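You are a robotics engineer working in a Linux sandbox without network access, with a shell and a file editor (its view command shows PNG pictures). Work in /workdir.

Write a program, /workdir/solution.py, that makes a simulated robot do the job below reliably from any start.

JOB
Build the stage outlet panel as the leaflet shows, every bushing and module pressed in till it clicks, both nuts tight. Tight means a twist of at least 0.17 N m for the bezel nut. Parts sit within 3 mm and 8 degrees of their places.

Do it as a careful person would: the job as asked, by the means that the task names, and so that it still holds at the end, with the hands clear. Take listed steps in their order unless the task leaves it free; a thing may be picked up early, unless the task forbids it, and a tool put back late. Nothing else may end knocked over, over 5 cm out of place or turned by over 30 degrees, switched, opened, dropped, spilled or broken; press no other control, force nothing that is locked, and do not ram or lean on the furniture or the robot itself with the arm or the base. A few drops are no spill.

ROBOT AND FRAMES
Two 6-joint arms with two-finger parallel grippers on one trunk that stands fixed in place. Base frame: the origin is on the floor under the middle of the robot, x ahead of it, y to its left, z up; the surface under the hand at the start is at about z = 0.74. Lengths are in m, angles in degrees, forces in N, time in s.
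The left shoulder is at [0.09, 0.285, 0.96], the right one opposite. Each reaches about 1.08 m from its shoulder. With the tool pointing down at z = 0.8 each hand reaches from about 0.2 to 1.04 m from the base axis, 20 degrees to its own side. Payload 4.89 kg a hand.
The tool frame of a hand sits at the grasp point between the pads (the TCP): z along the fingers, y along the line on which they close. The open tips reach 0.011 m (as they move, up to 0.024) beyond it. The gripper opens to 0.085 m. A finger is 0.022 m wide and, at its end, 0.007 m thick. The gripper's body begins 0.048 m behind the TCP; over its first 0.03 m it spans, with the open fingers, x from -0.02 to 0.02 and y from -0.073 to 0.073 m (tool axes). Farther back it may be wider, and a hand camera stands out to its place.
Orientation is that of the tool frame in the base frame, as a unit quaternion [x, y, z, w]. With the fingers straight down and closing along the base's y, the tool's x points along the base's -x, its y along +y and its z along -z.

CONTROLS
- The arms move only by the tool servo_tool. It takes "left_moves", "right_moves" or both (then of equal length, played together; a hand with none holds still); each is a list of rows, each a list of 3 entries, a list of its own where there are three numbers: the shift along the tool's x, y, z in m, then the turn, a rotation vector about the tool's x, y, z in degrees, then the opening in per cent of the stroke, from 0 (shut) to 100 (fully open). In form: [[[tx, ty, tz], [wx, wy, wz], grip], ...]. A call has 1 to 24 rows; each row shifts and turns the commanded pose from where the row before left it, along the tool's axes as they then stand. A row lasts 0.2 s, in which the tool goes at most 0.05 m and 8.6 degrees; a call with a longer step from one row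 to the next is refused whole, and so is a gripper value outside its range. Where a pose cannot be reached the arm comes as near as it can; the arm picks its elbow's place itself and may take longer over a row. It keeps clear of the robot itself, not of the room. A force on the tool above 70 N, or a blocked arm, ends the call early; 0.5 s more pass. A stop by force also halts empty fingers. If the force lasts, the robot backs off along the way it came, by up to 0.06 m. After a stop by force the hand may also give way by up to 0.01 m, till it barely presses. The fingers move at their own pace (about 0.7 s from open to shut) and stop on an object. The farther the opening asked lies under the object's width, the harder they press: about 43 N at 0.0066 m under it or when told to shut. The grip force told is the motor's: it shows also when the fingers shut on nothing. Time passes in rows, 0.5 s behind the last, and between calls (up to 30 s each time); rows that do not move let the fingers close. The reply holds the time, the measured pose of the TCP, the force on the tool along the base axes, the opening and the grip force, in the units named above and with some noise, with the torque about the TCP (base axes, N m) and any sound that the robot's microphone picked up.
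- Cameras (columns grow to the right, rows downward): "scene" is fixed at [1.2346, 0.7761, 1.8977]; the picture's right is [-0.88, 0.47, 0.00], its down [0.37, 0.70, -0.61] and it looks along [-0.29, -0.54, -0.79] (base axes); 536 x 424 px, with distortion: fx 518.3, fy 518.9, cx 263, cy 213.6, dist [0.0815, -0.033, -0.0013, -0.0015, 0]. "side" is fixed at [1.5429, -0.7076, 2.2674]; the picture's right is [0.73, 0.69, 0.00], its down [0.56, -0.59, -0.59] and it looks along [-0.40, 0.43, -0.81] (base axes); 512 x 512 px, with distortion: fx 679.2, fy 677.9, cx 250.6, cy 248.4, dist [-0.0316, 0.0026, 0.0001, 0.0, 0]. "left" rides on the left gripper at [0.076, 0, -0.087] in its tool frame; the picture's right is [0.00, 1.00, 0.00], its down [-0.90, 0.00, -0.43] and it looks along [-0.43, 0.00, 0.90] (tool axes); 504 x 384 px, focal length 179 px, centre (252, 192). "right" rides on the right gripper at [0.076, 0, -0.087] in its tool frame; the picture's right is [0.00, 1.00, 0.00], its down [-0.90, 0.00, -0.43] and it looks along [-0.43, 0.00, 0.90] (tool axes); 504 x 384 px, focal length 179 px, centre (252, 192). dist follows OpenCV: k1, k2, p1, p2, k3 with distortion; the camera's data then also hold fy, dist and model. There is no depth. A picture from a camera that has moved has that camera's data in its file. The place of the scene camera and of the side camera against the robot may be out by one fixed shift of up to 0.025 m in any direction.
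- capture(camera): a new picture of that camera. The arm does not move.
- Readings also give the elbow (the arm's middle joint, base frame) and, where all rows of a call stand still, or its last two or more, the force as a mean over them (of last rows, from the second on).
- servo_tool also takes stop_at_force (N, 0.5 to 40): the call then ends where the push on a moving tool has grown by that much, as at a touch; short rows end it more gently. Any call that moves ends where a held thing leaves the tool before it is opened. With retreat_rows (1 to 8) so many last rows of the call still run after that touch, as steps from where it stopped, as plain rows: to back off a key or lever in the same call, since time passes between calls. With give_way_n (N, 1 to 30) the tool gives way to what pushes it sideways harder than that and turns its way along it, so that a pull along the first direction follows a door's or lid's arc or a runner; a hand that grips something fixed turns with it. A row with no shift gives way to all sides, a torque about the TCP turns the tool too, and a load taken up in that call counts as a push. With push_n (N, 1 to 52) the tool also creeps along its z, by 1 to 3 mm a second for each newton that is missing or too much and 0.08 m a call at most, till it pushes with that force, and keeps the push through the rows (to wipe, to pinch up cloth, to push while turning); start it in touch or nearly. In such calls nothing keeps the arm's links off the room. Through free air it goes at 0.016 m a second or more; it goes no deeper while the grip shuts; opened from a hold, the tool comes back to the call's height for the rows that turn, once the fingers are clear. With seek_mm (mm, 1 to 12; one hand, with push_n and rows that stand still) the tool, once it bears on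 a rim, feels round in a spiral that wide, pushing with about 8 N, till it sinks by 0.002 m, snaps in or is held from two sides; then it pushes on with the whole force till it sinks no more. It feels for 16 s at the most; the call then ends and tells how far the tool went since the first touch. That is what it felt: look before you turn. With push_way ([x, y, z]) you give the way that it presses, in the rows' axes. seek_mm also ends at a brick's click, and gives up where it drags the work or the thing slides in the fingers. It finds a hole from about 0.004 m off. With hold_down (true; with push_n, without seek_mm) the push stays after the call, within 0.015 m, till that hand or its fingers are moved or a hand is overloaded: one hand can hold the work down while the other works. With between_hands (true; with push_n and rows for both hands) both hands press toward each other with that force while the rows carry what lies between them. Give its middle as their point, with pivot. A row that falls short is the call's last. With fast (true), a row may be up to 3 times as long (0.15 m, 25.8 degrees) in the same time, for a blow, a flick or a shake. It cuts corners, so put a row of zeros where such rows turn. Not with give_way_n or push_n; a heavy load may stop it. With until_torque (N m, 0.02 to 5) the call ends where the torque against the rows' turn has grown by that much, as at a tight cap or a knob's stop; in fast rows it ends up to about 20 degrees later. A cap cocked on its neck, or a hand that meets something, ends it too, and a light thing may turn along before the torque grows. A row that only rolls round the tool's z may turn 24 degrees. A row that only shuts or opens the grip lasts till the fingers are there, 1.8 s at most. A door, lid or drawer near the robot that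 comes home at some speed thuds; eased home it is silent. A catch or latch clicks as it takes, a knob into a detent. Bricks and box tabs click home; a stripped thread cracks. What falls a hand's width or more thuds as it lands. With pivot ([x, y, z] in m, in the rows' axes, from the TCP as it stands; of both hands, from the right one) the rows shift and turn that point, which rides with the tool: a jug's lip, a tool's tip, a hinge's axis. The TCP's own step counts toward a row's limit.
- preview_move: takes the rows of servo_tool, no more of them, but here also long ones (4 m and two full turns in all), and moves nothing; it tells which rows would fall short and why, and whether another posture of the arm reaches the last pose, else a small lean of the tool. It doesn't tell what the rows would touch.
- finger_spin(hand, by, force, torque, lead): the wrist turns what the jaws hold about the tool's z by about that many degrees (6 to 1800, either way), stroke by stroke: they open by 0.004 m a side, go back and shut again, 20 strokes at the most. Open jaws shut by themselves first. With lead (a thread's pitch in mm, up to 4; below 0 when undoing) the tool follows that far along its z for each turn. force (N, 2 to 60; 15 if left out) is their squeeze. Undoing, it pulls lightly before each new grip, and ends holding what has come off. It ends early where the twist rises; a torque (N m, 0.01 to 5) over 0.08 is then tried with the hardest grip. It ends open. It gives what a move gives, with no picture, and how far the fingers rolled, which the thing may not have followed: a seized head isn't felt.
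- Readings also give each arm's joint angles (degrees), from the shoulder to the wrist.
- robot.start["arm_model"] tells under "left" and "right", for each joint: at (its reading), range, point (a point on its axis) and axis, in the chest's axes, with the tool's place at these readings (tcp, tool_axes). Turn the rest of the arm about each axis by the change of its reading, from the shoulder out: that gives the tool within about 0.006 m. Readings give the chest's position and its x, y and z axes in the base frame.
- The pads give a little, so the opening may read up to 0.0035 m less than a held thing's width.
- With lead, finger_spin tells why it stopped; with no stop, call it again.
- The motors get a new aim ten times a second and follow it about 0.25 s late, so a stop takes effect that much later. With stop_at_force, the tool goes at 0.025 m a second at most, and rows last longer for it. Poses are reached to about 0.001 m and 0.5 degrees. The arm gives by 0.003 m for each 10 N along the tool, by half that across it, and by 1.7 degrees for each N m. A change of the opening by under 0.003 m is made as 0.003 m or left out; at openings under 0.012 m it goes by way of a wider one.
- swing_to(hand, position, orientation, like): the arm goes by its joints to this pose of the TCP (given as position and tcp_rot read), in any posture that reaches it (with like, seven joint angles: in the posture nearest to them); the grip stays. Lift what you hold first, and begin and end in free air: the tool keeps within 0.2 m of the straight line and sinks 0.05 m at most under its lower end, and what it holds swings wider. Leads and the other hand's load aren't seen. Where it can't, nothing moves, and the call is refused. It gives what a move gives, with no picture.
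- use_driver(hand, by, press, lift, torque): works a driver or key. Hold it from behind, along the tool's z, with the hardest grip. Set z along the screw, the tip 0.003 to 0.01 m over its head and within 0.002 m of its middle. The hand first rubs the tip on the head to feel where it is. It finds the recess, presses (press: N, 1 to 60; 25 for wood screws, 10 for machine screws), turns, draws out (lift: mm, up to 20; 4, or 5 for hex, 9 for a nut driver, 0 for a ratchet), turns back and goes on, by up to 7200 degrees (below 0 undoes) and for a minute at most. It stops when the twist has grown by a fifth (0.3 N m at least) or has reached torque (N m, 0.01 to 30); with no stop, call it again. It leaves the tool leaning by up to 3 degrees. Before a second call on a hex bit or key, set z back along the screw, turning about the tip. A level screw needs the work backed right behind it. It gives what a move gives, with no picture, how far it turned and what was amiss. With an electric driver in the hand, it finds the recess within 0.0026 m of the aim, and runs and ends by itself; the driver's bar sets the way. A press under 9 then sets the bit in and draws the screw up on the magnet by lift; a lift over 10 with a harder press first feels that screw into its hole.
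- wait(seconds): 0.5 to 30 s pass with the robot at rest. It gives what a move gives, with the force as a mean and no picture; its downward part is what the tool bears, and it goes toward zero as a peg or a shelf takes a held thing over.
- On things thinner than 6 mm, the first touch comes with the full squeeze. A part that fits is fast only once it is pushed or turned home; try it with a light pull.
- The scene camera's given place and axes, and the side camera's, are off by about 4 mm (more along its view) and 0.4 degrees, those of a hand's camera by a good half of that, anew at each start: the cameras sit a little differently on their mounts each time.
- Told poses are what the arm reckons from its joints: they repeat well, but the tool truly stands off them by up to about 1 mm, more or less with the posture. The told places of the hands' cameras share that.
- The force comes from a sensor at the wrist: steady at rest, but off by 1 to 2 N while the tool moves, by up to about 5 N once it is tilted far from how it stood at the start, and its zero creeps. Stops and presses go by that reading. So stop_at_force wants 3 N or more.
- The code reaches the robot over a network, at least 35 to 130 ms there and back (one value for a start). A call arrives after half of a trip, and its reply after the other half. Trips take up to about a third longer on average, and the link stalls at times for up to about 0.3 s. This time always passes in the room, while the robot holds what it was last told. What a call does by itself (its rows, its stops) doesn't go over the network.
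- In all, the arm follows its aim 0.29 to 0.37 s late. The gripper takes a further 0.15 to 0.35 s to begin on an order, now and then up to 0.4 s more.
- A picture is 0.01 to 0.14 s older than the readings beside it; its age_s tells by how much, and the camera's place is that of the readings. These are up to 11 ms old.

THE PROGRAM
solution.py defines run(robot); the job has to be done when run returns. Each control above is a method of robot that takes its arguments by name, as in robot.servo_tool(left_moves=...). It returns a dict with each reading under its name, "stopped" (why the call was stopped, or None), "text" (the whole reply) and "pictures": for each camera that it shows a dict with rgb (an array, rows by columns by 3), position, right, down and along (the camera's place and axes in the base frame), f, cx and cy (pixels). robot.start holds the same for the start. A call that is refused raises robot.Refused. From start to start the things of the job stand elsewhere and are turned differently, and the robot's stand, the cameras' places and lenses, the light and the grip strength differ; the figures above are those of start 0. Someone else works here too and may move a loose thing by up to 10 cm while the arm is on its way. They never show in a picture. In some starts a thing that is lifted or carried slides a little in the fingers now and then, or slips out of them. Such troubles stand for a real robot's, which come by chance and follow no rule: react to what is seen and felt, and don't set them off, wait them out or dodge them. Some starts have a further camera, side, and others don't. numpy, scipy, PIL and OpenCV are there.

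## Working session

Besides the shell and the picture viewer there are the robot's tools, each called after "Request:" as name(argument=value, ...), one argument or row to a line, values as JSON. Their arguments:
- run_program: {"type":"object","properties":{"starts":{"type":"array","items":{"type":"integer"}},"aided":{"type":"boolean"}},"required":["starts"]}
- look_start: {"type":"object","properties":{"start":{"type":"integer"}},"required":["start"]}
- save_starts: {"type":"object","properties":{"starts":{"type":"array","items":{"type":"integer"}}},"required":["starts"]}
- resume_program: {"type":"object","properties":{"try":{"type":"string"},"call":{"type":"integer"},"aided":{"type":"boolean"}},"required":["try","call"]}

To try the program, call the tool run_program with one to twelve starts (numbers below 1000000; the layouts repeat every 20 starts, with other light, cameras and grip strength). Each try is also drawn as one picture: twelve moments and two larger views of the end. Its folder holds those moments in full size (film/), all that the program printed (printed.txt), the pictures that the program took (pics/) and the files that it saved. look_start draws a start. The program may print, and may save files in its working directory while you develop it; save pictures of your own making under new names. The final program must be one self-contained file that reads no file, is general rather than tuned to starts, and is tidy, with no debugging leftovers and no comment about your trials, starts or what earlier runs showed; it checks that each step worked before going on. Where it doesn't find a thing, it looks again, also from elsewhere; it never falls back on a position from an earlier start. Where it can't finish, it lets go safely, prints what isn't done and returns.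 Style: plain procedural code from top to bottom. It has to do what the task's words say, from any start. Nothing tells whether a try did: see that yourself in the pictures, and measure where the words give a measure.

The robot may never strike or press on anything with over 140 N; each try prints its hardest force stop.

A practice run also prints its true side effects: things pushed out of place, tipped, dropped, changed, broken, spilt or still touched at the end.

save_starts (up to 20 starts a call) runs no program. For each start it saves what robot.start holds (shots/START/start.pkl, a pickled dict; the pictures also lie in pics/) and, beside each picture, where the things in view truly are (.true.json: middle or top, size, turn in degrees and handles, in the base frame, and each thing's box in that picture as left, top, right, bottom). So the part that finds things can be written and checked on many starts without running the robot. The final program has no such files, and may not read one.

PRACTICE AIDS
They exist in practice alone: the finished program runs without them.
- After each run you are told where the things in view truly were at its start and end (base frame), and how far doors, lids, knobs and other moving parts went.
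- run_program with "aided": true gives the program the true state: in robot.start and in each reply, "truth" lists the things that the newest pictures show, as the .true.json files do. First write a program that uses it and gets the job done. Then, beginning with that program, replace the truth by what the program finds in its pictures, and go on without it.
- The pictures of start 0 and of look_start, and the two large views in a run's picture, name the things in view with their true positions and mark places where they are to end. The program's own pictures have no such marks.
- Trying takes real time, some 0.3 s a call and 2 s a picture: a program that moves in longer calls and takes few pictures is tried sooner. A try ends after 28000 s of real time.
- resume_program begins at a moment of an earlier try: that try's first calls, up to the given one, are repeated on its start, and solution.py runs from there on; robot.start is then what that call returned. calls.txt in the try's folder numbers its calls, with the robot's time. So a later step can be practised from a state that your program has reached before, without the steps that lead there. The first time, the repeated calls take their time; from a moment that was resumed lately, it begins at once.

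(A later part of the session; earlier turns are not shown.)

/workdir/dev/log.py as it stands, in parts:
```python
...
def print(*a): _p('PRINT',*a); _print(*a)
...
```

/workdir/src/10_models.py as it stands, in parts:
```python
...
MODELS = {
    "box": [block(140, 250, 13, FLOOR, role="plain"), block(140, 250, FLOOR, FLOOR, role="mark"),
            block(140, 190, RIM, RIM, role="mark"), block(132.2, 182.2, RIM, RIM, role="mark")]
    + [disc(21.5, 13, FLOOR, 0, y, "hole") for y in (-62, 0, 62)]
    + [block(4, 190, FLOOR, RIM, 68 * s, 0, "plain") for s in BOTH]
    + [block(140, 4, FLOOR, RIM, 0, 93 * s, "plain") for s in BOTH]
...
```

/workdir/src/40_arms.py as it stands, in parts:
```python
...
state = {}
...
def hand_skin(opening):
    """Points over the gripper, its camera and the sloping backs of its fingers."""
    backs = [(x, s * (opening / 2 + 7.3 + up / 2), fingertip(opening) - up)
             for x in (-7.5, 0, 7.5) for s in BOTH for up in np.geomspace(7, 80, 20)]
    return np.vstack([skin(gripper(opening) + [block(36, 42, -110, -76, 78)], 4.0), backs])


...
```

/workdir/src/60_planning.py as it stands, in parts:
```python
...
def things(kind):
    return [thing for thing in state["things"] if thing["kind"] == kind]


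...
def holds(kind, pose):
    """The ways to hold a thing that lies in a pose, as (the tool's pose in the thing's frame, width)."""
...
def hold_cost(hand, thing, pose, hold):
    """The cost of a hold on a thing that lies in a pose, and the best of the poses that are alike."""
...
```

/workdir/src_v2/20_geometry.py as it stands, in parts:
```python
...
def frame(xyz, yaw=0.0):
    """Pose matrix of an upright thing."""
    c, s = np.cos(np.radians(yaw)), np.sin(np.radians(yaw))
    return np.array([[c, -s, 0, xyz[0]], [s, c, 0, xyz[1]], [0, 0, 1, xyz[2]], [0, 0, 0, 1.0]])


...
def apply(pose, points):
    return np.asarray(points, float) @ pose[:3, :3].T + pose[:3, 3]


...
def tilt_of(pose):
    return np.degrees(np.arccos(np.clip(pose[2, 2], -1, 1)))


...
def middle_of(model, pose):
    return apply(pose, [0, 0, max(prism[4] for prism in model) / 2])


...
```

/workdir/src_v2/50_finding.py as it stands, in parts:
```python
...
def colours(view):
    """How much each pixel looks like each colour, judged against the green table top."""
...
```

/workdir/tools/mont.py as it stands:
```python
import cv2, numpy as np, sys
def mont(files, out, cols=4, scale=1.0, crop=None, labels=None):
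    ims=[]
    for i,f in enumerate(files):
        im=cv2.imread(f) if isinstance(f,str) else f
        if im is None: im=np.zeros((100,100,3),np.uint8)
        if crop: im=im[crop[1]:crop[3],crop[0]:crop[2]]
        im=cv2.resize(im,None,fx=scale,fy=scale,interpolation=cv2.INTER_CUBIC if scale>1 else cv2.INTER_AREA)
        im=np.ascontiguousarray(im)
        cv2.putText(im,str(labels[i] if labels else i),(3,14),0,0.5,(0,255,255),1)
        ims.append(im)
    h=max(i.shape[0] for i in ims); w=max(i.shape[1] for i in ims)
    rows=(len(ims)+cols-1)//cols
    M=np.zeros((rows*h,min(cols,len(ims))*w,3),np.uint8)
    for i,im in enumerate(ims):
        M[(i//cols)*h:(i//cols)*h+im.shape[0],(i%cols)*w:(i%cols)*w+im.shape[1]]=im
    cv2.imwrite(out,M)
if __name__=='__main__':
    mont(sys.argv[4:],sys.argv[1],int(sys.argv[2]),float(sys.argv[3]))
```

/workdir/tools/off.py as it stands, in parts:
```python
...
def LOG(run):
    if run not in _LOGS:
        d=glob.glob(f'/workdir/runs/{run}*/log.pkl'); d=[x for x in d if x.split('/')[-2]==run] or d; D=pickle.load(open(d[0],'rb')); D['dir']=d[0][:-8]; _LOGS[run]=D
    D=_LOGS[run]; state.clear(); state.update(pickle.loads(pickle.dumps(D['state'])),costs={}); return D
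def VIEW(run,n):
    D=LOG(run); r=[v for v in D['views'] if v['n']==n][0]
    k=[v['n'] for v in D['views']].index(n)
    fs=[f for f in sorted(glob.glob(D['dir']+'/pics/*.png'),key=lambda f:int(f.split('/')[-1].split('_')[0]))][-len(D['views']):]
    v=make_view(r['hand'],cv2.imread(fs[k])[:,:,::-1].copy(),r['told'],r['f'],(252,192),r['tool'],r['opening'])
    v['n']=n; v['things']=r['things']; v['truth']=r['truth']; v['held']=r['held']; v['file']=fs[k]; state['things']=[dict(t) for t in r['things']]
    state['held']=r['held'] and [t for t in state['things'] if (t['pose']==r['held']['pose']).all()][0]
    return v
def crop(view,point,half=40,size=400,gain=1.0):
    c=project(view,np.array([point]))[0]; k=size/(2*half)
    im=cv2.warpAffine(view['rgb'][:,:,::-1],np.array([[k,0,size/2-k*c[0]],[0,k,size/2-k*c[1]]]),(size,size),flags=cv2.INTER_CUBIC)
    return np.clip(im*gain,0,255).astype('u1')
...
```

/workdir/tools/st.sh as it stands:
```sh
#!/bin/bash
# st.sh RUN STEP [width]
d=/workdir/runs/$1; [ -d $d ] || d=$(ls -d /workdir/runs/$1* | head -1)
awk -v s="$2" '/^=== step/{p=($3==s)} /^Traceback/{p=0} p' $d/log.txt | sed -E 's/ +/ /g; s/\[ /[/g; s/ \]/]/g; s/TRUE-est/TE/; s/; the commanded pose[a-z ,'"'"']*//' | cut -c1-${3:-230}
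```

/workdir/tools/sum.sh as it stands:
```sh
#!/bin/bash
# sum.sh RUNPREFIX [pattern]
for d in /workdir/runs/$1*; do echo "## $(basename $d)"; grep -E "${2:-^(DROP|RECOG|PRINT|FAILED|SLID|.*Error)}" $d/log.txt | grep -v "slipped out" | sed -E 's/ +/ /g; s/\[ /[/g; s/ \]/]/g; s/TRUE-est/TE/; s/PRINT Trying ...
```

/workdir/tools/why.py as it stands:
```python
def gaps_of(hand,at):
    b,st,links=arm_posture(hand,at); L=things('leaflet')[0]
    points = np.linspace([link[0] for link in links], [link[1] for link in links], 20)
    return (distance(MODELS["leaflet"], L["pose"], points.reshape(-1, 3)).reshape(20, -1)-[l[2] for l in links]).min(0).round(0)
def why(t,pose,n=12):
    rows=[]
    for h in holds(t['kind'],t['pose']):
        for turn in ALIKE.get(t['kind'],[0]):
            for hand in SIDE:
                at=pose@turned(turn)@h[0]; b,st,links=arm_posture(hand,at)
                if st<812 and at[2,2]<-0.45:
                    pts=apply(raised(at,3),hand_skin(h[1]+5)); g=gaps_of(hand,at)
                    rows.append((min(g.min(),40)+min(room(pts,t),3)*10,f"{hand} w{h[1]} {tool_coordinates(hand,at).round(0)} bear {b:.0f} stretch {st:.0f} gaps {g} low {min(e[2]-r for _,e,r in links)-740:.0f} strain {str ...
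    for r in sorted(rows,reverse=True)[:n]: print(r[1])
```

```bash
cd /workdir && tools/sum.sh 020
```

```text
## 020_start12
DROP bushing [857 54 765] y-67 t0.2
R [835 45 787] y-158 t96 score 0.00 TE [10 -1 -21] yaw -44 tilt 0
R [924 -88 780] y119 t56 score 0.62 TE [-67 129 -20] yaw -44 tilt 0
R [894 -84 802] y174 t60 score 0.66 TE [-33 128 -41] yaw -44 tilt 0
R [1142 99 811] y-139 t59 score 0.00 TE [-281 -47 -50] yaw -44 tilt 0
R [927 49 797] y3 t94 score 0.65 TE [-65 0 -31] yaw -44 tilt 0
R [813 -59 792] y9 t14 score 0.39 TE [-79 -27 -52] yaw -24 tilt 0
R [1079 125 799] y20 t58 score 0.00 TE [-233 -80 -38] yaw -44 tilt 0
R [1139 254 818] y119 t93 score 0.00 TE [-289 -198 -52] yaw -44 tilt 0
R [854 47 755] y0 t0 score 1.50 TE [-0 0 0] yaw -44 tilt 0
! a part has been moved.
R [875 60 807] y119 t55 score 0.00 TE [-18 -18 -47] yaw -44 tilt 0
R [911 -77 785] y5 t22 score 0.71 TE [-60 126 -28] yaw -44 tilt 0
R [928 48 797] y5 t94 score 0.66 TE [-65 0 -31] yaw -44 tilt 0
R [897 -42 811] y120 t92 score 0.00 TE [-48 98 -46] yaw -44 tilt 0
R [910 -37 786] y-18 t27 score 0.65 TE [-60 85 -29] yaw -44 tilt 0
R [1154 88 808] y140 t87 score 0.00 TE [-293 -46 -43] yaw -44 tilt 0
R [854 47 755] y-9 t0 score 1.48 TE [-0 0 0] yaw -44 tilt 0
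DROP bushing [864 -61 818] y89 t0.1
R [900 93 759] y106 t70 score 0.65 TE [-39 -39 -5] yaw -66 tilt 0
R [930 51 785] y129 t85 score 0.79 TE [-58 16 -28] yaw -66 tilt 0
R [889 -65 759] y-134 t40 score 1.02 TE [-2 -0 -0] yaw -241 tilt 0
R [888 -75 760] y140 t47 score 0.75 TE [-2 2 -1] yaw -241 tilt 0
R [868 161 743] y20 t58 score 0.00 TE [-11 -102 8] yaw -66 tilt 0
R [890 -76 761] y139 t59 score 0.84 TE [-3 2 -1] yaw -241 tilt 0
R [1073 -319 806] y-0 t4 score 0.00 TE [-192 250 -50] yaw -241 tilt 0
R [1137 -298 808] y-0 t3 score 0.00 TE [-256 229 -52] yaw -241 tilt 0
R [901 -341 813] y100 t58 score 0.00 TE [-19 264 -53] yaw -241 tilt 0
R [873 -74 829] y-180 t177 score 0.00 TE [7 4 -55] yaw -241 tilt 0
R [851 78 770] y-40 t57 score 0.36 TE [7 -11 -18] yaw -66 tilt 0
R [1064 122 807] y-0 t1 score 0.00 TE [-199 -61 -59] yaw -66 tilt 0
R [609 239 749] y-70 t53 score 0.63 TE [109 -253 -6] yaw 0 tilt 0
R [810 108 751] y99 t90 score 0.00 TE [53 -38 5] yaw -66 tilt 0
R [854 -626 796] y118 t86 score 0.00 TE [30 549 -32] yaw -241 tilt 0
R [893 -603 817] y-39 t53 score 0.00 TE [-17 539 -58] yaw -241 tilt 0
R [643 -623 818] y-62 t95 score 0.00 TE [240 546 -52] yaw -241 tilt 0
R [569 -649 805] y100 t59 score 0.00 TE [155 622 -61] yaw 0 tilt 0
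R [1040 610 793] y20 t56 score 0.00 TE [-182 -551 -41] yaw -66 tilt 0
R [1108 310 805] y-0 t0 score 0.00 TE [-243 -248 -57] yaw -66 tilt 0
R [598 603 795] y40 t57 score 0.00 TE [261 -546 -43] yaw -66 tilt 0
R [827 622 814] y62 t91 score 0.00 TE [41 -552 -57] yaw -66 tilt 0
! the bushing is not where it was.
R [898 96 759] y59 t64 score 0.60 TE [-37 -41 -6] yaw -66 tilt 0
R [912 38 780] y100 t87 score 0.70 TE [-55 19 -23] yaw -66 tilt 0
R [881 -61 759] y-73 t43 score 1.05 TE [-0 -1 -1] yaw -241 tilt 0
R [878 -68 764] y-20 t60 score 0.77 TE [-5 2 -4] yaw -241 tilt 0
R [888 139 741] y-100 t58 score 0.00 TE [-22 -69 11] yaw -66 tilt 0
R [907 -12 812] y4 t95 score 0.00 TE [-17 -55 -46] yaw -241 tilt 0
R [1072 -317 806] y-0 t3 score 0.00 TE [-190 248 -50] yaw -241 tilt 0
R [1137 -297 808] y0 t3 score 0.00 TE [-255 228 -52] yaw -241 tilt 0
R [874 -70 809] y-0 t1 score 0.00 TE [6 0 -53] yaw -241 tilt 0
R [898 -318 808] y-81 t87 score 0.00 TE [-18 258 -44] yaw -241 tilt 0
R [869 78 772] y135 t72 score 0.41 TE [1 -11 -18] yaw -66 tilt 0
R [1071 128 802] y-0 t64 score 0.00 TE [-214 -66 -49] yaw -66 tilt 0
R [625 238 751] y-168 t70 score 0.37 TE [103 -252 -5] yaw 0 tilt 0
R [812 110 746] y-79 t90 score 0.00 TE [51 -39 10] yaw -66 tilt 0
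R [849 -604 795] y96 t92 score 0.00 TE [31 544 -29] yaw -241 tilt 0
R [911 -610 810] y-40 t57 score 0.00 TE [-36 546 -50] yaw -241 tilt 0
R [646 -628 813] y-60 t91 score 0.00 TE [239 551 -48] yaw -241 tilt 0
R [563 -630 808] y-80 t87 score 0.00 TE [158 619 -60] yaw 0 tilt 0
R [1051 622 800] y-120 t86 score 0.00 TE [-182 -553 -44] yaw -66 tilt 0
R [1106 310 805] y-0 t0 score 0.00 TE [-241 -248 -57] yaw -66 tilt 0
R [599 605 793] y40 t56 score 0.00 TE [260 -549 -41] yaw -66 tilt 0
R [825 621 816] y-118 t87 score 0.00 TE [44 -551 -60] yaw -66 tilt 0
! the bushing is not where it was.
R [905 95 762] y71 t78 score 0.61 TE [-39 -41 -7] yaw -66 tilt 0
R [933 45 773] y-80 t83 score 0.78 TE [-61 21 -17] yaw -66 tilt 0
R [883 -60 759] y-99 t44 score 1.01 TE [-0 -2 -1] yaw -241 tilt 0
R [888 -75 760] y140 t47 score 0.77 TE [-2 2 -1] yaw -241 tilt 0
R [873 139 815] y1 t93 score 0.00 TE [0 -77 -57] yaw -66 tilt 0
R [925 -90 780] y113 t69 score 0.73 TE [-40 14 -18] yaw -241 tilt 0
R [1073 -319 806] y-0 t2 score 0.00 TE [-192 250 -50] yaw -241 tilt 0
R [1138 -297 808] y0 t4 score 0.00 TE [-256 228 -52] yaw -241 tilt 0
R [877 -69 807] y-0 t1 score 0.00 TE [2 0 -51] yaw -241 tilt 0
R [901 -341 808] y99 t58 score 0.00 TE [-18 264 -47] yaw -241 tilt 0
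R [864 75 760] y-42 t49 score 0.46 TE [2 -7 -9] yaw -66 tilt 0
R [1066 123 807] y-0 t1 score 0.00 TE [-201 -61 -59] yaw -66 tilt 0
R [609 240 755] y-59 t86 score 0.47 TE [109 -253 -7] yaw 0 tilt 0
R [854 108 744] y-100 t58 score 0.86 TE [10 -38 8] yaw -66 tilt 0
R [856 -626 797] y-60 t91 score 0.00 TE [28 549 -32] yaw -241 tilt 0
R [889 -599 827] y119 t97 score 0.00 TE [-12 538 -61] yaw -241 tilt 0
R [653 -625 816] y-61 t94 score 0.00 TE [231 548 -50] yaw -241 tilt 0
R [570 -651 807] y99 t62 score 0.00 TE [154 623 -62] yaw 0 tilt 0
R [1048 628 803] y63 t93 score 0.00 TE [-180 -558 -45] yaw -66 tilt 0
R [1103 311 805] y0 t0 score 0.00 TE [-238 -249 -57] yaw -66 tilt 0
R [598 605 795] y40 t56 score 0.00 TE [261 -549 -43] yaw -66 tilt 0
R [818 622 817] y61 t92 score 0.00 TE [50 -552 -60] yaw -66 tilt 0
! the bushing is not where it was.
R [900 112 764] y57 t92 score 0.59 TE [-39 -42 -7] yaw -66 tilt 0
R [934 39 778] y-56 t105 score 0.69 TE [-61 23 -19] yaw -66 tilt 0
R [883 -60 759] y-123 t44 score 1.05 TE [-0 -2 -1] yaw -241 tilt 0
R [888 -74 759] y140 t47 score 0.80 TE [-2 1 -1] yaw -241 tilt 0
R [884 157 748] y160 t90 score 0.00 TE [-11 -99 8] yaw -66 tilt 0
R [918 -91 793] y-65 t112 score 0.77 TE [-37 14 -25] yaw -241 tilt 0
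R [1066 -317 806] y-0 t3 score 0.00 TE [-184 248 -49] yaw -241 tilt 0
R [1138 -298 808] y0 t3 score 0.00 TE [-256 229 -52] yaw -241 tilt 0
R [900 -341 809] y100 t58 score 0.00 TE [-17 264 -49] yaw -241 tilt 0
R [886 -83 754] y79 t43 score 0.75 TE [-3 8 4] yaw -241 tilt 0
R [860 77 762] y-68 t44 score 0.45 TE [4 -9 -11] yaw -66 tilt 0
R [1064 126 806] y-0 t0 score 0.00 TE [-199 -64 -58] yaw -66 tilt 0
R [608 240 754] y-55 t63 score 0.57 TE [107 -256 -9] yaw 0 tilt 0
R [818 85 743] y120 t90 score 0.00 TE [51 -31 13] yaw -66 tilt 0
R [849 -621 799] y119 t86 score 0.00 TE [36 544 -34] yaw -241 tilt 0
R [887 -606 821] y-20 t53 score 0.00 TE [-13 540 -61] yaw -241 tilt 0
R [639 -623 822] y-60 t94 score 0.00 TE [246 546 -56] yaw -241 tilt 0
R [568 -649 805] y100 t56 score 0.00 TE [155 621 -62] yaw 0 tilt 0
R [1039 611 796] y19 t56 score 0.00 TE [-181 -551 -44] yaw -66 tilt 0
R [1108 310 804] y0 t0 score 0.00 TE [-243 -248 -56] yaw -66 tilt 0
R [598 603 796] y40 t49 score 0.00 TE [261 -546 -45] yaw -66 tilt 0
R [822 621 812] y-118 t84 score 0.00 TE [46 -551 -56] yaw -66 tilt 0
! the bushing is not where it was.
FAILED bushing
DROP bushing [831 1 805] y69 t0.5
R [844 -10 760] y59 t89 score 1.38 TE [-2 1 4] yaw 50 tilt 180
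! there is no hold on the bushing.
R [829 2 752] y-26 t40 score 1.39 TE [1 -1 6] yaw 50 tilt 180
! the bushing is not where it was.
R [844 -10 760] y-140 t89 score 1.40 TE [-1 2 4] yaw 50 tilt 180
! the bushing is not where it was.
R [823 -29 795] y-154 t54 score 0.80 TE [19 28 -35] yaw 50 tilt 180
R [864 -85 781] y57 t53 score 0.67 TE [11 10 -21] yaw -241 tilt 0
R [930 50 781] y149 t78 score 0.66 TE [-59 17 -26] yaw -66 tilt 0
R [871 -71 746] y127 t52 score 0.71 TE [10 -4 12] yaw -241 tilt 0
R [877 -69 755] y129 t109 score 0.56 TE [-5 0 12] yaw -241 tilt 0
R [909 -77 786] y-19 t23 score 0.76 TE [-31 9 -29] yaw -241 tilt 0
R [825 -53 828] y81 t107 score 0.48 TE [51 -7 -60] yaw -241 tilt 0
R [896 -341 799] y79 t57 score 0.00 TE [-16 264 -38] yaw -241 tilt 0
R [1067 -320 805] y-0 t3 score 0.00 TE [-185 251 -49] yaw -241 tilt 0
R [1137 -297 808] y-0 t3 score 0.00 TE [-255 229 -52] yaw -241 tilt 0
R [872 108 748] y-159 t88 score 0.00 TE [1 -43 8] yaw -66 tilt 0
R [802 19 799] y175 t95 score 0.59 TE [25 -19 -33] yaw 50 tilt 180
R [871 65 767] y-135 t73 score 0.48 TE [2 -5 -12] yaw -66 tilt 0
R [1080 125 798] y19 t57 score 0.00 TE [-222 -65 -46] yaw -66 tilt 0
R [649 -629 811] y-63 t95 score 0.00 TE [235 552 -45] yaw -241 tilt 0
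R [570 -651 806] y100 t63 score 0.00 TE [312 574 -45] yaw -241 tilt 0
R [848 -620 799] y119 t87 score 0.00 TE [36 543 -34] yaw -241 tilt 0
R [889 -605 818] y-40 t59 score 0.00 TE [-14 541 -58] yaw -241 tilt 0
R [601 605 793] y40 t56 score 0.00 TE [258 -548 -41] yaw -66 tilt 0
R [827 621 812] y-116 t85 score 0.00 TE [41 -551 -56] yaw -66 tilt 0
R [1039 606 799] y-117 t90 score 0.00 TE [-178 -552 -42] yaw -66 tilt 0
R [1106 310 805] y-0 t0 score 0.00 TE [-241 -248 -57] yaw -66 tilt 0
! the bushing is not where it was.
FAILED bushing
R [878 -273 755] y76 t12 score 0.70 TE [14 -3 -9] yaw 90 tilt 8
! the strip is not where it was.
R [882 -243 746] y69 t29 score 0.62 TE [6 -26 1] yaw 90 tilt 8
! the strip is not where it was.
R [878 -273 754] y75 t12 score 0.66 TE [14 -3 -9] yaw 90 tilt 8
! the strip is not where it was.
R [878 -272 754] y75 t12 score 0.67 TE [14 -3 -9] yaw 90 tilt 8
! the strip is not where it was.
FAILED strip
! there is no hold on the strip.
! there is no hold on the strip.
! there is no hold on the strip.
! there is no hold on the strip.
! there is no hold on the strip.
FAILED strip
R [963 167 742] y-21 t6 score 1.63 TE [0 0 -0] yaw -21 tilt 6
R [907 170 736] y9 t28 score 0.00 TE [-37 -24 34] yaw 70 tilt 29
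R [1136 49 791] y32 t33 score 0.00 TE [-266 95 -20] yaw 70 tilt 29
R [1161 -43 804] y-87 t13 score 0.00 TE [-282 190 -34] yaw 70 tilt 29
R [874 141 770] y69 t28 score 1.52 TE [0 0 0] yaw 70 tilt 29
SLID data plate [2177] by [2 -0 -0] rot [-0 -10 1] TE [-1 0 0] yaw -2 tilt 10
DROP audio plate [900 198 781] y10 t0.5
R [904 221 741] y14 t5 score 1.39 TE [0 0 0] yaw 14 tilt 4
DROP power plate [949 104 821] y-0 t0.2
R [959 125 747] y-5 t7 score 1.64 TE [-0 0 0] yaw -5 tilt 7
! there is no hold on the power plate.
R [959 125 747] y-5 t7 score 1.62 TE [-0 0 -0] yaw -5 tilt 7
! there is no hold on the power plate.
R [960 125 747] y174 t7 score 1.64 TE [-0 0 -0] yaw -5 tilt 7
! there is no hold on the power plate.
R [959 125 747] y-5 t7 score 1.61 TE [-0 0 -0] yaw -5 tilt 7
! there is no hold on the power plate.
FAILED power plate
## 020_start13
DROP bushing [778 24 805] y-57 t0.3
R [748 16 747] y120 t55 score 1.71 TE [0 0 0] yaw -46 tilt 55
DROP bushing [801 -47 805] y18 t0.3
R [756 -97 758] y180 t179 score 1.71
FAILED bushing
DROP strip [867 -4 808] y9 t1.8
R [880 -20 756] y-130 t89 score 1.87 TE [0 0 0] yaw 50 tilt 90
DROP strip [911 -198 768] y61 t1.7
R [926 -221 746] y-93 t64 score 1.62 TE [0 0 -0] yaw 87 tilt 66
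R [750 -151 741] y137 t70 score 1.87 TE [0 0 0] yaw -42 tilt 110
! the fingers missed the strip.
R [750 -153 740] y138 t68 score 1.81 TE [-0 0 0] yaw -42 tilt 109
FAILED strip
R [875 199 739] y11 t0 score 1.70 TE [-0 0 0] yaw 11 tilt 0
R [892 165 745] y-8 t6 score 1.43 TE [0 0 1] yaw -8 tilt 6
DROP power plate [882 262 749] y-3 t0.0
R [884 293 739] y178 t0 score 1.69 TE [0 0 -0] yaw -2 tilt 0
## 020_start15
DROP bushing [867 28 764] y-49 t0.5
R [859 21 755] y9 t0 score 1.49 TE [-0 0 0] yaw -65 tilt 0
DROP bushing [865 -62 798] y-89 t0.3
R [837 -13 773] y-180 t179 score 1.58 TE [0 -0 0] yaw -103 tilt 180
! the bushing is not where it was.
R [735 47 754] y90 t90 score 1.78 TE [-0 -0 0] yaw -180 tilt 90
FAILED bushing
DROP strip [868 -16 809] y13 t2.3
R [853 6 756] y47 t89 score 1.33 TE [-11 -11 0] yaw 48 tilt 90
! the strip is not where it was.
R [843 -5 756] y47 t89 score 1.85 TE [-1 0 0] yaw 48 tilt 90
! the fingers missed the strip.
R [854 0 756] y44 t90 score 1.43 TE [-8 -6 0] yaw 44 tilt 90
! the fingers missed the strip.
R [847 -6 757] y41 t89 score 1.81 TE [-0 0 -0] yaw 42 tilt 90
FAILED strip
FAILED strip
DROP data plate [902 101 828] y-0 t0.5
R [902 182 746] y7 t0 score 1.36 TE [-0 0 -5] yaw -172 tilt 179
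! the fingers missed the data plate.
R [902 182 746] y-172 t0 score 1.37 TE [-0 0 -6] yaw -172 tilt 179
! the fingers missed the data plate.
R [902 182 746] y-172 t0 score 1.36 TE [-0 0 -5] yaw -172 tilt 179
! the fingers missed the data plate.
R [902 182 746] y7 t0 score 1.39 TE [-0 0 -5] yaw -172 tilt 179
! the fingers missed the data plate.
FAILED data plate
## 020_start16
DROP bushing [859 31 766] y-63 t0.4
R [881 36 824] y179 t174 score 0.00 TE [-24 -16 -50] yaw -48 tilt 0
R [917 -78 782] y0 t8 score 0.72 TE [-61 99 -26] yaw -48 tilt 0
R [922 -27 799] y1 t99 score 0.66 TE [-57 49 -32] yaw -48 tilt 0
R [1112 118 826] y99 t90 score 0.00 TE [-257 -88 -61] yaw -48 tilt 0
R [866 106 735] y-40 t58 score 0.00 TE [-15 -81 24] yaw -48 tilt 0
R [807 -81 783] y26 t51 score 0.33 TE [-31 -19 -40] yaw -32 tilt 0
R [858 11 761] y120 t54 score 0.97 TE [-0 2 -1] yaw -48 tilt 0
R [1137 213 806] y0 t1 score 0.00 TE [-280 -192 -50] yaw -48 tilt 0
R [588 218 791] y34 t102 score 0.59 TE [137 -203 -40] yaw 10 tilt 0
R [857 9 764] y157 t67 score 1.14 TE [-0 3 -2] yaw -48 tilt 0
R [1067 -317 807] y-0 t3 score 0.00 TE [-286 223 -67] yaw -32 tilt 0
R [1147 -134 805] y-0 t12 score 0.00 TE [-289 156 -49] yaw -48 tilt 0
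R [913 -89 785] y83 t40 score 0.66 TE [-56 104 -27] yaw -48 tilt 0
R [903 -341 810] y100 t59 score 0.00 TE [-122 238 -66] yaw -32 tilt 0
R [1006 606 809] y20 t56 score 0.00 TE [-156 -588 -48] yaw -48 tilt 0
R [845 629 799] y63 t90 score 0.00 TE [15 -600 -34] yaw -48 tilt 0
R [579 593 815] y82 t86 score 0.00 TE [148 -596 -66] yaw 10 tilt 0
R [589 272 776] y-0 t3 score 0.00 TE [138 -266 -36] yaw 10 tilt 0
R [846 -604 797] y97 t90 score 0.00 TE [-67 518 -47] yaw -32 tilt 0
R [911 -608 809] y-40 t57 score 0.00 TE [-137 519 -65] yaw -32 tilt 0
R [870 -591 808] y-39 t56 score 0.00 TE [-96 500 -64] yaw -32 tilt 0
R [846 -541 807] y-0 t1 score 0.00 TE [-66 446 -67] yaw -32 tilt 0
! the bushing is not where it was.
R [875 11 815] y100 t97 score 0.00 TE [-19 17 -48] yaw -48 tilt 0
R [923 -90 780] y100 t57 score 0.65 TE [-66 103 -20] yaw -48 tilt 0
R [916 -45 785] y-22 t33 score 0.69 TE [-64 66 -27] yaw -48 tilt 0
R [1123 105 835] y119 t55 score 0.00 TE [-262 -91 -75] yaw -48 tilt 0
R [869 106 735] y-40 t58 score 0.00 TE [-18 -81 24] yaw -48 tilt 0
R [931 100 783] y127 t93 score 0.77 TE [-72 -71 -18] yaw -48 tilt 0
R [859 11 761] y100 t52 score 0.99 TE [-0 2 -2] yaw -48 tilt 0
R [1138 216 795] y-20 t54 score 0.00 TE [-288 -192 -35] yaw -48 tilt 0
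R [863 10 767] y67 t84 score 1.08 TE [-2 2 -3] yaw -48 tilt 0
R [587 215 793] y15 t91 score 0.59 TE [142 -200 -44] yaw 10 tilt 0
R [1080 -319 806] y-0 t1 score 0.00 TE [-300 224 -66] yaw -32 tilt 0
R [852 -75 808] y-26 t109 score 0.48 TE [-64 -20 -56] yaw -32 tilt 0
R [880 -104 769] y-90 t89 score 0.56 TE [-91 9 -20] yaw -32 tilt 0
R [604 -152 756] y0 t0 score 0.00 TE [176 57 -16] yaw -32 tilt 0
R [1003 603 812] y20 t56 score 0.00 TE [-153 -584 -52] yaw -48 tilt 0
R [844 628 801] y-118 t86 score 0.00 TE [16 -599 -37] yaw -48 tilt 0
R [598 602 816] y-120 t92 score 0.00 TE [125 -603 -67] yaw 10 tilt 0
R [591 273 774] y0 t6 score 0.00 TE [137 -266 -34] yaw 10 tilt 0
R [854 -606 794] y98 t90 score 0.00 TE [-74 520 -45] yaw -32 tilt 0
R [910 -625 822] y119 t89 score 0.00 TE [-126 522 -73] yaw -32 tilt 0
R [874 -593 806] y-40 t57 score 0.00 TE [-100 503 -62] yaw -32 tilt 0
R [845 -542 806] y-0 t2 score 0.00 TE [-66 446 -66] yaw -32 tilt 0
! the bushing is not where it was.
R [869 37 810] y20 t56 score 0.00 TE [-19 -19 -50] yaw -48 tilt 0
R [912 -78 787] y66 t28 score 0.82 TE [-59 99 -30] yaw -48 tilt 0
R [923 -28 799] y24 t101 score 0.66 TE [-57 50 -33] yaw -48 tilt 0
R [1115 101 834] y132 t89 score 0.00 TE [-250 -85 -69] yaw -48 tilt 0
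R [869 106 735] y-40 t58 score 0.00 TE [-18 -81 24] yaw -48 tilt 0
R [830 -73 828] y0 t87 score 0.00 TE [-59 -21 -80] yaw -32 tilt 0
R [862 12 760] y115 t50 score 0.96 TE [-1 2 -1] yaw -48 tilt 0
R [1180 205 745] y4 t51 score 0.21 TE [-328 -180 14] yaw -48 tilt 0
R [862 12 761] y120 t53 score 1.13 TE [-1 2 -1] yaw -48 tilt 0
R [600 197 781] y18 t86 score 0.67 TE [127 -200 -32] yaw 10 tilt 0
R [1071 -319 808] y-0 t2 score 0.00 TE [-291 224 -68] yaw -32 tilt 0
R [852 -75 808] y-21 t108 score 0.46 TE [-64 -19 -57] yaw -32 tilt 0
R [602 -180 774] y0 t1 score 0.06 TE [177 85 -34] yaw -32 tilt 0
R [901 -76 814] y-179 t88 score 0.00 TE [-35 97 -49] yaw -48 tilt 0
R [1005 606 810] y20 t55 score 0.00 TE [-155 -587 -50] yaw -48 tilt 0
R [845 629 801] y-118 t86 score 0.00 TE [16 -600 -36] yaw -48 tilt 0
R [594 604 802] y80 t89 score 0.00 TE [133 -607 -53] yaw 10 tilt 0
R [589 271 774] y-0 t3 score 0.00 TE [139 -266 -34] yaw 10 tilt 0
R [847 -605 797] y96 t91 score 0.00 TE [-68 518 -48] yaw -32 tilt 0
R [908 -620 824] y120 t88 score 0.00 TE [-124 517 -75] yaw -32 tilt 0
R [880 -586 814] y96 t91 score 0.00 TE [-101 500 -65] yaw -32 tilt 0
R [845 -544 806] y-0 t0 score 0.00 TE [-65 449 -66] yaw -32 tilt 0
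! the bushing is not where it was.
R [881 36 823] y179 t175 score 0.00 TE [-25 -16 -49] yaw -48 tilt 0
R [923 -89 780] y100 t57 score 0.62 TE [-65 103 -20] yaw -48 tilt 0
R [861 -73 812] y-20 t85 score 0.00 TE [-13 97 -48] yaw -48 tilt 0
R [1124 117 818] y120 t90 score 0.00 TE [-272 -88 -53] yaw -48 tilt 0
R [866 97 735] y40 t58 score 0.00 TE [-15 -81 24] yaw -48 tilt 0
R [922 -44 795] y-125 t87 score 0.62 TE [-56 65 -31] yaw -48 tilt 0
R [857 21 756] y0 t0 score 1.43 TE [-0 -0 -0] yaw -48 tilt 0
! a part has been moved.
FAILED bushing
DROP bushing [762 -55 799] y49 t0.3
R [748 -38 743] y-109 t38 score 1.31 TE [-1 -2 -1] yaw 51 tilt 0
! the bushing is not where it was.
R [746 -38 742] y-75 t34 score 1.31 TE [-0 -2 -1] yaw 51 tilt 0
! the bushing is not where it was.
R [738 -28 744] y-118 t43 score 1.29 TE [-0 -3 -1] yaw -33 tilt 0
! the bushing is not where it was.
R [738 -28 743] y-118 t41 score 1.29 TE [-0 -3 -1] yaw -33 tilt 0
! the bushing sits askew in the fingers.
! the bushing is not where it was.
FAILED bushing
DROP bushing [806 -79 806] y4 t2.2
R [903 -85 797] y122 t62 score 0.57 TE [-39 102 -36] yaw -48 tilt 0
R [898 56 820] y-99 t62 score 0.00 TE [-39 -27 -59] yaw -48 tilt 0
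R [751 125 755] y153 t90 score 1.52 TE [-0 -0 0] yaw -13 tilt 90
SLID bushing [1020] by [1 -2 -3] rot [-0 2 -0] TE [-1 4 3] yaw 11 tilt 7
! the bushing does not go in.
! the bushing is not where it was.
R [711 323 740] y-9 t0 score 1.73 TE [-0 0 -0] yaw 42 tilt 0
SLID bushing [1242] by [0 -0 -7] rot [0 -1 -0] TE [-0 2 9] yaw -2 tilt 33
PRINT The bushing was pressed hard, but no click was heard.
DROP strip [867 -3 808] y10 t1.8
R [873 -8 778] y15 t83 score 1.70 TE [0 -0 -1] yaw 16 tilt 85
SLID strip [1316] by [0 1 -1] rot [0 -0 -0] TE [-1 -2 0] yaw 1 tilt 137
DROP strip [889 -120 828] y32 t1.9
R [879 -152 741] y-1 t87 score 1.86 TE [-0 -0 -1] yaw -1 tilt 90
R [750 -358 740] y0 t0 score 1.81 TE [-0 -0 -0] yaw 1 tilt 0
FAILED strip
DROP data plate [909 159 803] y-4 t0.3
R [917 181 740] y176 t0 score 1.70 TE [-0 -0 -0] yaw -4 tilt 0
DROP audio plate [867 232 767] y0 t0.4
R [876 264 749] y-2 t19 score 1.49 TE [-0 -0 -0] yaw -2 tilt 19
DROP power plate [871 18 817] y0 t0.2
R [1152 153 807] y-154 t27 score 0.00 TE [-275 -108 0] yaw 1 tilt 6
! the left arm did not get where it was sent.
! the left arm did not get where it was sent.
! the left arm did not get where it was sent.
! the left arm did not get where it was sent.
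FAILED power plate
```

```bash
cd /workdir && cat > tools/sum.sh <<'EOF'
#!/bin/bash
# sum.sh RUNPREFIX [pattern]
for d in /workdir/runs/$1*; do echo "## $(basename $d)"; grep -E "${2:-^(DROP|RECOG|PRINT|FAILED|SLID|.*Error)}" $d/log.txt | grep -vE "slipped out|score (0\.|1\.[01])" | sed -E 's/ +/ /g; s/\[ /[/g; s/ \]/]/g; s/TRUE-est/TE/; s/PRINT Trying again: /! /; s/RECOG [a-z ]+\[[0-9, ]*\] seed .* -> /R /; s/ \([0-9.]+s\)//; s/([0-9])\.[0-9]?([] ]|$)/\1\2/g; s/-0([] ])/0\1/g' | cut -c1-150 | awk '/^DROP/{n=0} n++<6 || /^FAILED/' | tr '\n' '|' | sed 's/|DROP/\nDROP/g'; echo; done
EOF
cat > /tmp/a.py <<'EOF'
exec(open('/workdir/tools/off.py').read())
rows=[]
def find(run,p):
    D=LOG(run); return min(D['recog'],key=lambda r:norm(r[3][:3,3]-p))
for run,p in (('020_start12',(889,-65,759)),('020_start12',(844,-10,760)),('020_start16',(858,11,761)),('020_start16',(748,-38,743))):
    ns,i,seed,T,s=find(run,p); row=[]
    for n in ns:
        v=VIEW(run,n); row.append(crop(v,middle_of(MODELS['bushing'],T),70,250))
        c=np.uint8(255*np.dstack([colours(v)['dark']]*3)); row.append(crop({**v,'rgb':c},middle_of(MODELS['bushing'],T),70,250))
    rows.append(np.hstack(row))
cv2.imwrite('v/a.png',np.vstack(rows))
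EOF
python3 /tmp/a.py
```

```text
(no output)
```

View /workdir/v/a.png

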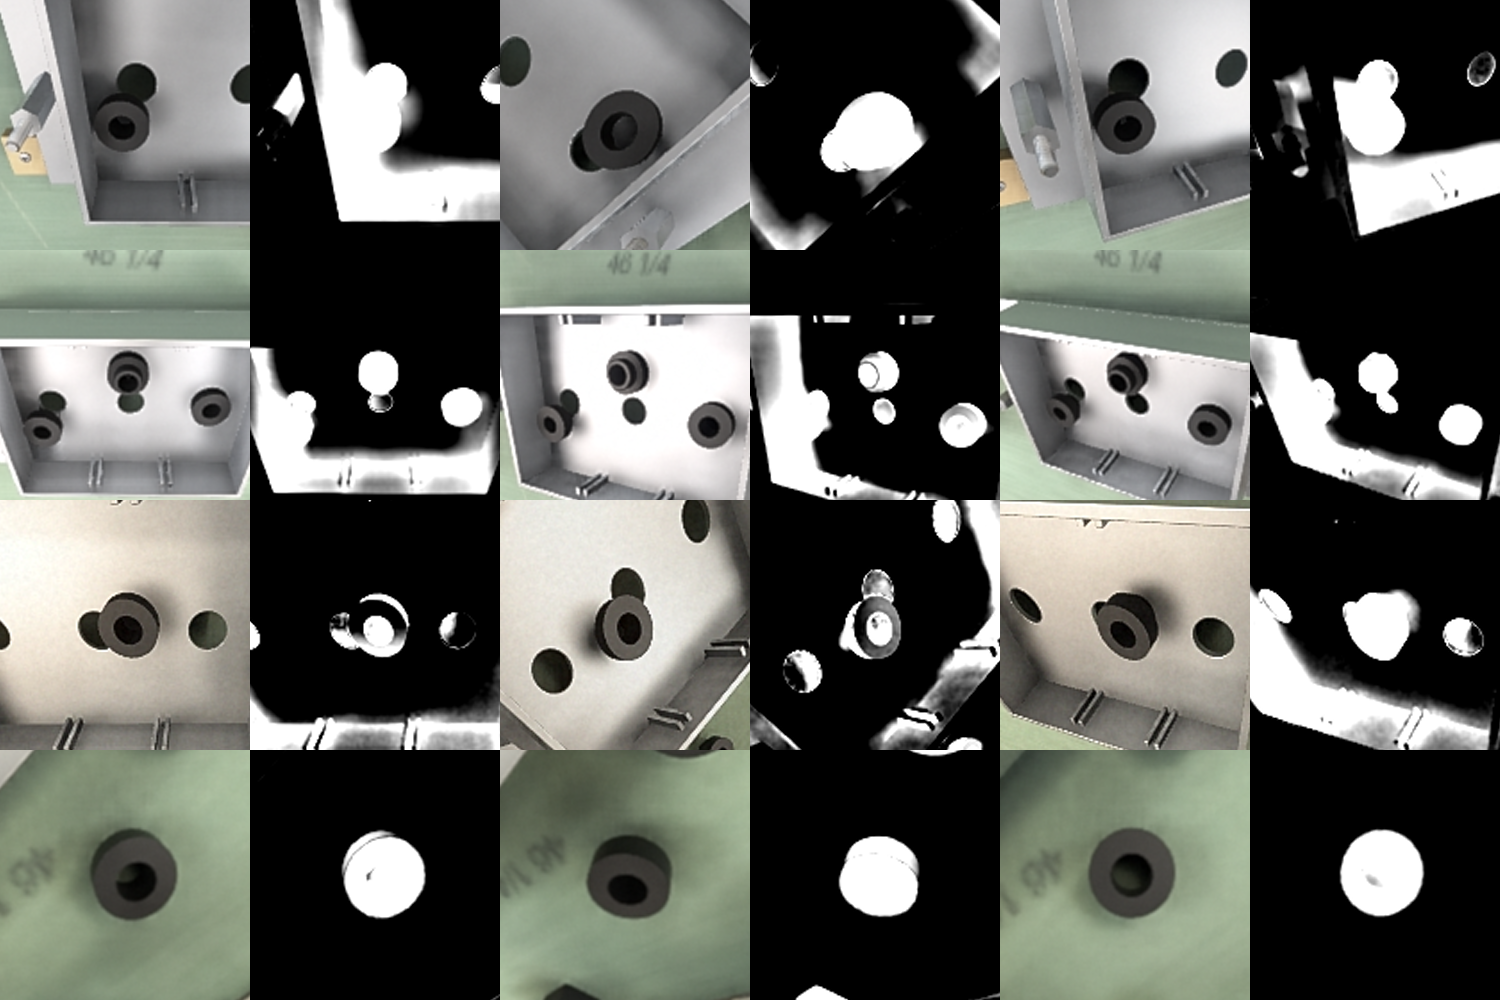

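```bash
cd /workdir && tools/st.sh 020_start13 3 170 | grep -E "^PLAN" | sed -n '2,4p'; tools/st.sh 020_start16 5 170 | grep -E "^PLAN" | sed -n '2,3p';  tools/st.sh 020_start15 4 200 | grep -B3 -E "missed" | head -8; tools/st.sh 020_start15 4 200 | grep -E "^PLAN" | sed -n '2,6p'; tools/st.sh 020_start16 4 200 | grep -B3 -A2 hand_over | head -16; grep -B1 -A1 -E "above 70|70 N|force on the tool rose|exceed" runs/020_start16/log.txt | sed -E 's/ +/ /g' | cut -c1-250 | head -9
```

```text
PLAN bushing at [744.5 -79.6 757.5] y-165.0 t179.8 cost 11.8 right last False (3.6s) w30 [744.5 -92.2 765.5 90.1 0.2 45.] [701.6 -159.6 766.9 0. -45. 0.]
PLAN bushing at [693.6 -159.6 754.3] y0.0 t90.0 cost 1.0 right last False (2.6s) w30 [686.6 -159.6 775. -0. 0. 0.] [746.6 -79.6 775. -0. 0. 0.]
PLAN bushing at [753.6 -79.6 754.3] y0.0 t90.0 cost 0.0 right last False (1.5s) w30 [746.6 -79.6 775. -0. 0. 0.] [746.6 -39.6 775. 0. 0. 0.]
PLAN strip at [879.6 -152. 741.4] y-1.3 t87.8 cost inf None last True (0.1s)
PLAN strip at [879.6 -152. 741.4] y-1.3 t87.8 cost inf None last True (0.1s)
 #462 t965.3 pick r [881.4 9.8 781.8 48.7 18.4 15.3] e[0.2 -0.6 1.1] F[-0.3 0.2 2.4] T[-0.01, -0.03, 0.01] op 49.3/0.1 
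 #463 t967.0 pick r [881.1 9.9 783.9 48.7 18.7 15.2] e[-0.1 -0.5 3.2] F[-2.5 1.7 6.4] T[-0.06, -0.14, -0.04] op 29.0/4.1 
 #464 t969.0 pick r [880.7 10. 783.3 48.7 18.6 15.1] e[-0.5 -0.4 2.6] F[-0.5 0. 0.] T[-0.01, -0.1, 0.01] op 49.7/0.0 
PRINT Trying again: the fingers missed the strip.
--
 #487 t1025.4 pick r [893.7 14.1 781.9 44.5 17.9 14.2] e[0.3 0.3 1.9] F[-1. 0.1 3.5] T[-0.02, 0.0, 0.0] op 44.1/0.9 
 #488 t1027.3 pick r [893.5 14.5 783.9 44.5 18.4 14.4] e[0.1 0.7 3.9] F[-0.9 2.8 5.9] T[0.06, -0.21, 0.01] op 30.8/1.6 
 #489 t1029.2 pick r [893.4 14.6 784.1 44.6 18.4 14.3] e[-0. 0.8 4.1] F[-0.6 -0.3 -0.3] T[0.05, -0.12, 0.02] op 44.4/0.0 
PLAN strip at [853.7 6.5 756.5] y47.9 t89.9 cost 14.3 left last True (2.8s) w39.5 [892.2 19.6 780.4 47.9 20.8 22.9] [892.2 19.6 780.4 47.9 20.8 22.9]
PLAN strip at [843.6 -5. 756.5] y47.8 t89.8 cost 9.7 right last True (3.2s) w39.5 [884. 10.4 780.7 47.9 15.9 17.3] [884. 10.4 780.7 47.9 15.9 17.3]
PLAN strip at [854. 0.9 756.7] y44.0 t90.2 cost 12.8 right last True (2.7s) w39.5 [895.6 13.5 780.3 43.9 16.4 16.] [895.6 13.5 780.3 43.9 16.4 16.]
PLAN strip at [847.3 -6.9 757.1] y41.2 t89.8 cost 6.7 right last True (3.3s) w39.5 [890.5 4.9 781.4 41.3 12.5 10.7] [890.5 4.9 781.4 41.3 12.5 10.7]
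 #1315 t3013.5 travel r [766. -2.1 887.8 7.9 -17.9 51.8] e[0.4 0.5 0.3] F[-2. -0.8 -1.2] T[0.16, -0.13, -0.28] op 38.8/30.7 TE [-1.1 -0.8 -1.1] yaw 1.0 tilt 137
 fit/check_hold strip [1316] [806. 1.2 861.2] y0.2 t45.2 d[-0. 0.3 0.3 -0.2 -0.4 0.1] q0.73 TE [-0.9 -1.2 -1.1] yaw 1.0 tilt 137
SLID strip [1316] by [0.1 1.9 -1.5] rot [0.3 -0.5 -0.3] TE [-1.2 -2.7 0.4] yaw 1.0 tilt 137
 #1317 t3019.8 hand_over l [818.6 85.6 942.8 -3.9 -8.5 -44.8] e[-0.5 -0.4 0.1] F[-1.2 -0.7 0.8] T[0.13, -0.18, 0.1] op 15.5/0.0 TE [-56.6 -58.4 -56.7] yaw 1.0 tilt 137
 fit/hand_over strip [1318] [806.2 1.2 861.2] y0.5 t45.2 d[-0. -2.1 0. -0. 0. 1.2] q0.77 TE [-1.1 -1.2 -1.1] yaw 1.0 tilt 137
 #1319 t3023.6 hand_over l [819.2 35.2 893.9 -2.9 -8.1 -45.1] e[-0.1 0.1 -0.8] F[-1.5 -0.8 1.9] T[0.24, -0.22, 0.16] op 15.5/0.1 TE [-57.3 -8.6 -7.6] yaw 1.0 tilt 137
 #1320 t3025.1 hand_over l [819.2 34.9 894.1 -2.2 -8.2 -44.5] e[-0.1 -0.2 -0.6] F[-1. -1.9 1.7] T[0.25, -0.04, 0.22] op 3.2/34.0 TE [-57.3 -7.7 -8.3] yaw 1.0 tilt 137
 #1321 t3026.6 hand_over r [765.9 -1.6 887.4 7.7 -17.8 51.8] e[0.2 0.8 -0.2] F[-2. -0.5 -0.9] T[0.15, -0.12, -0.28] op 48.4/0.0 TE [55.9 -3.4 1.1] yaw 0.0 tilt 135
 #1323 t3033.6 hand_over r [700. -449.5 1060.2 -0.2 -0.2 -0.1] e[0. 0.5 0.2] F[0. -0.1 -1.3] T[0.02, 0.02, 0.0] op 48.4/0.0 TE [244.6 175. -266.4] yaw 90.0 tilt 0
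 #1326 t3046.1 travel l [851.8 30.3 852.3 -179.5 7.6 -0.7] e[-0.3 -0.3 -0.9] F[0.5 -0.5 1.] T[0.05, 0.08, 0.04] op 2.8/33.4 TE [1. -0.5 -2.] yaw -180.0 tilt 179
 #1328 t3049.5 side_view r [895.5 -103. 919.5 0. 5.1 50.] e[0.4 0.5 0.3] F[-1.8 -1.2 -1.4] T[0.26, -0.2, -0.2] op 40.5/0.0 TE [-22.3 110.9 -76.] yaw -180.0 tilt 179
```

```bash
cd /workdir && cat > /tmp/a.py <<'EOF'
exec(open('/workdir/tools/off.py').read()); exec(open('/workdir/tools/why.py').read())
D=LOG('020_start13'); state.update(pickle.loads(D['snaps'][4][1]))
t=[t for t in things('bushing') if tilt_of(t['pose'])>20][0]; t['placed']=False
end=frame((*t['pose'][:2,3],state['table']))
for h in holds('bushing',t['pose']):
    a=hold_cost('right',t,t['pose'],h); b=hold_cost('right',t,end,h); at=end@h[0]
    if 18<180-tilt_of(at)<72 and at[0,2]>0: print(round(180-tilt_of(at)),h[0][:3,3],'%.1f %.1f'%(a[0],b[0]),'low %.1f'%(apply(at,hand_skin(35))[:,2].min()-state['table']))
D=LOG('020_start16'); state.update(pickle.loads(D['snaps'][6][1]))
t=[t for t in things('strip') if tilt_of(t['pose'])>20][0]; print(t['pose'],state['table']); why(t,t['pose'],3)
for r in D['log']:
    if r.get('stopped') and 'changed by as much' not in r['stopped']: print(r['n'],r['stopped'][:110],r['left_position'],r['right_position'])
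EOF
python3 /tmp/a.py
```

```text
27 [-9.42  0.   31.48] inf inf low 5.7
27 [-14.76   0.    28.76] inf inf low 3.0
27 [-4.07  0.   34.21] inf inf low 8.5
36 [-12.19   0.    29.78] inf inf low 4.5
36 [-17.05   0.    26.25] inf inf low 1.0
36 [-7.34  0.   33.31] inf inf low 8.0
45 [-14.67   0.    27.67] inf inf low 3.4
45 [-18.91   0.    23.42] inf inf low -0.8
45 [-10.42   0.    31.91] inf inf low 7.7
54 [-16.78   0.    25.19] inf inf low -7.8
54 [-20.31   0.    20.34] inf inf low -12.7
54 [-13.25   0.    30.05] inf inf low -2.9
63 [-18.48   0.    22.42] inf inf low -28.6
63 [-21.21   0.    17.07] inf inf low -34.0
63 [-15.76   0.    27.76] inf inf low -23.3
[[   1.     -0.01   -0.02  879.63]
 [  -0.02    0.04   -1.   -151.98]
 [   0.01    1.      0.04  741.44]
 [   0.      0.      0.      1.  ]] 740.4478233423054
right w39.5 [ 930. -175.  763.  178.   16.    5.] bear 6 stretch 726 gaps [103.  98. 127. 155. 155.] low 159 strain inf inf room -1.2
right w39.5 [ 930. -175.  763.   -2.   16.    5.] bear 6 stretch 726 gaps [103.  98. 127. 155. 155.] low 159 strain 0.0 0.0 room -1.2
right w39.5 [ 928. -175.  764.  177.   24.    5.] bear 7 stretch 700 gaps [116. 111. 120. 120. 120.] low 136 strain inf inf room -1.2
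1541 stopped in row 5 (right hand): the held thing left the tool; the commanded pose is now the measured one [0.6997, 0.4499, 1.0601] [0.6766, -0.3577, 0.7772]
1743 stopped in row 18 (left hand): the force on the tool passed its limit at 88 N (the readings are from after the [0.499, 0.1205, 0.9843] [0.7003, -0.4507, 1.0594]
1751 stopped in row 17 (left hand): the force on the tool passed its limit at 98 N (the readings are from after the [0.4671, 0.0952, 0.9875] [0.7003, -0.4512, 1.0594]
1760 stopped in row 16 (left hand): the force on the tool passed its limit at 84 N (the readings are from after the [0.4634, 0.1883, 1.006] [0.7002, -0.451, 1.0595]
```

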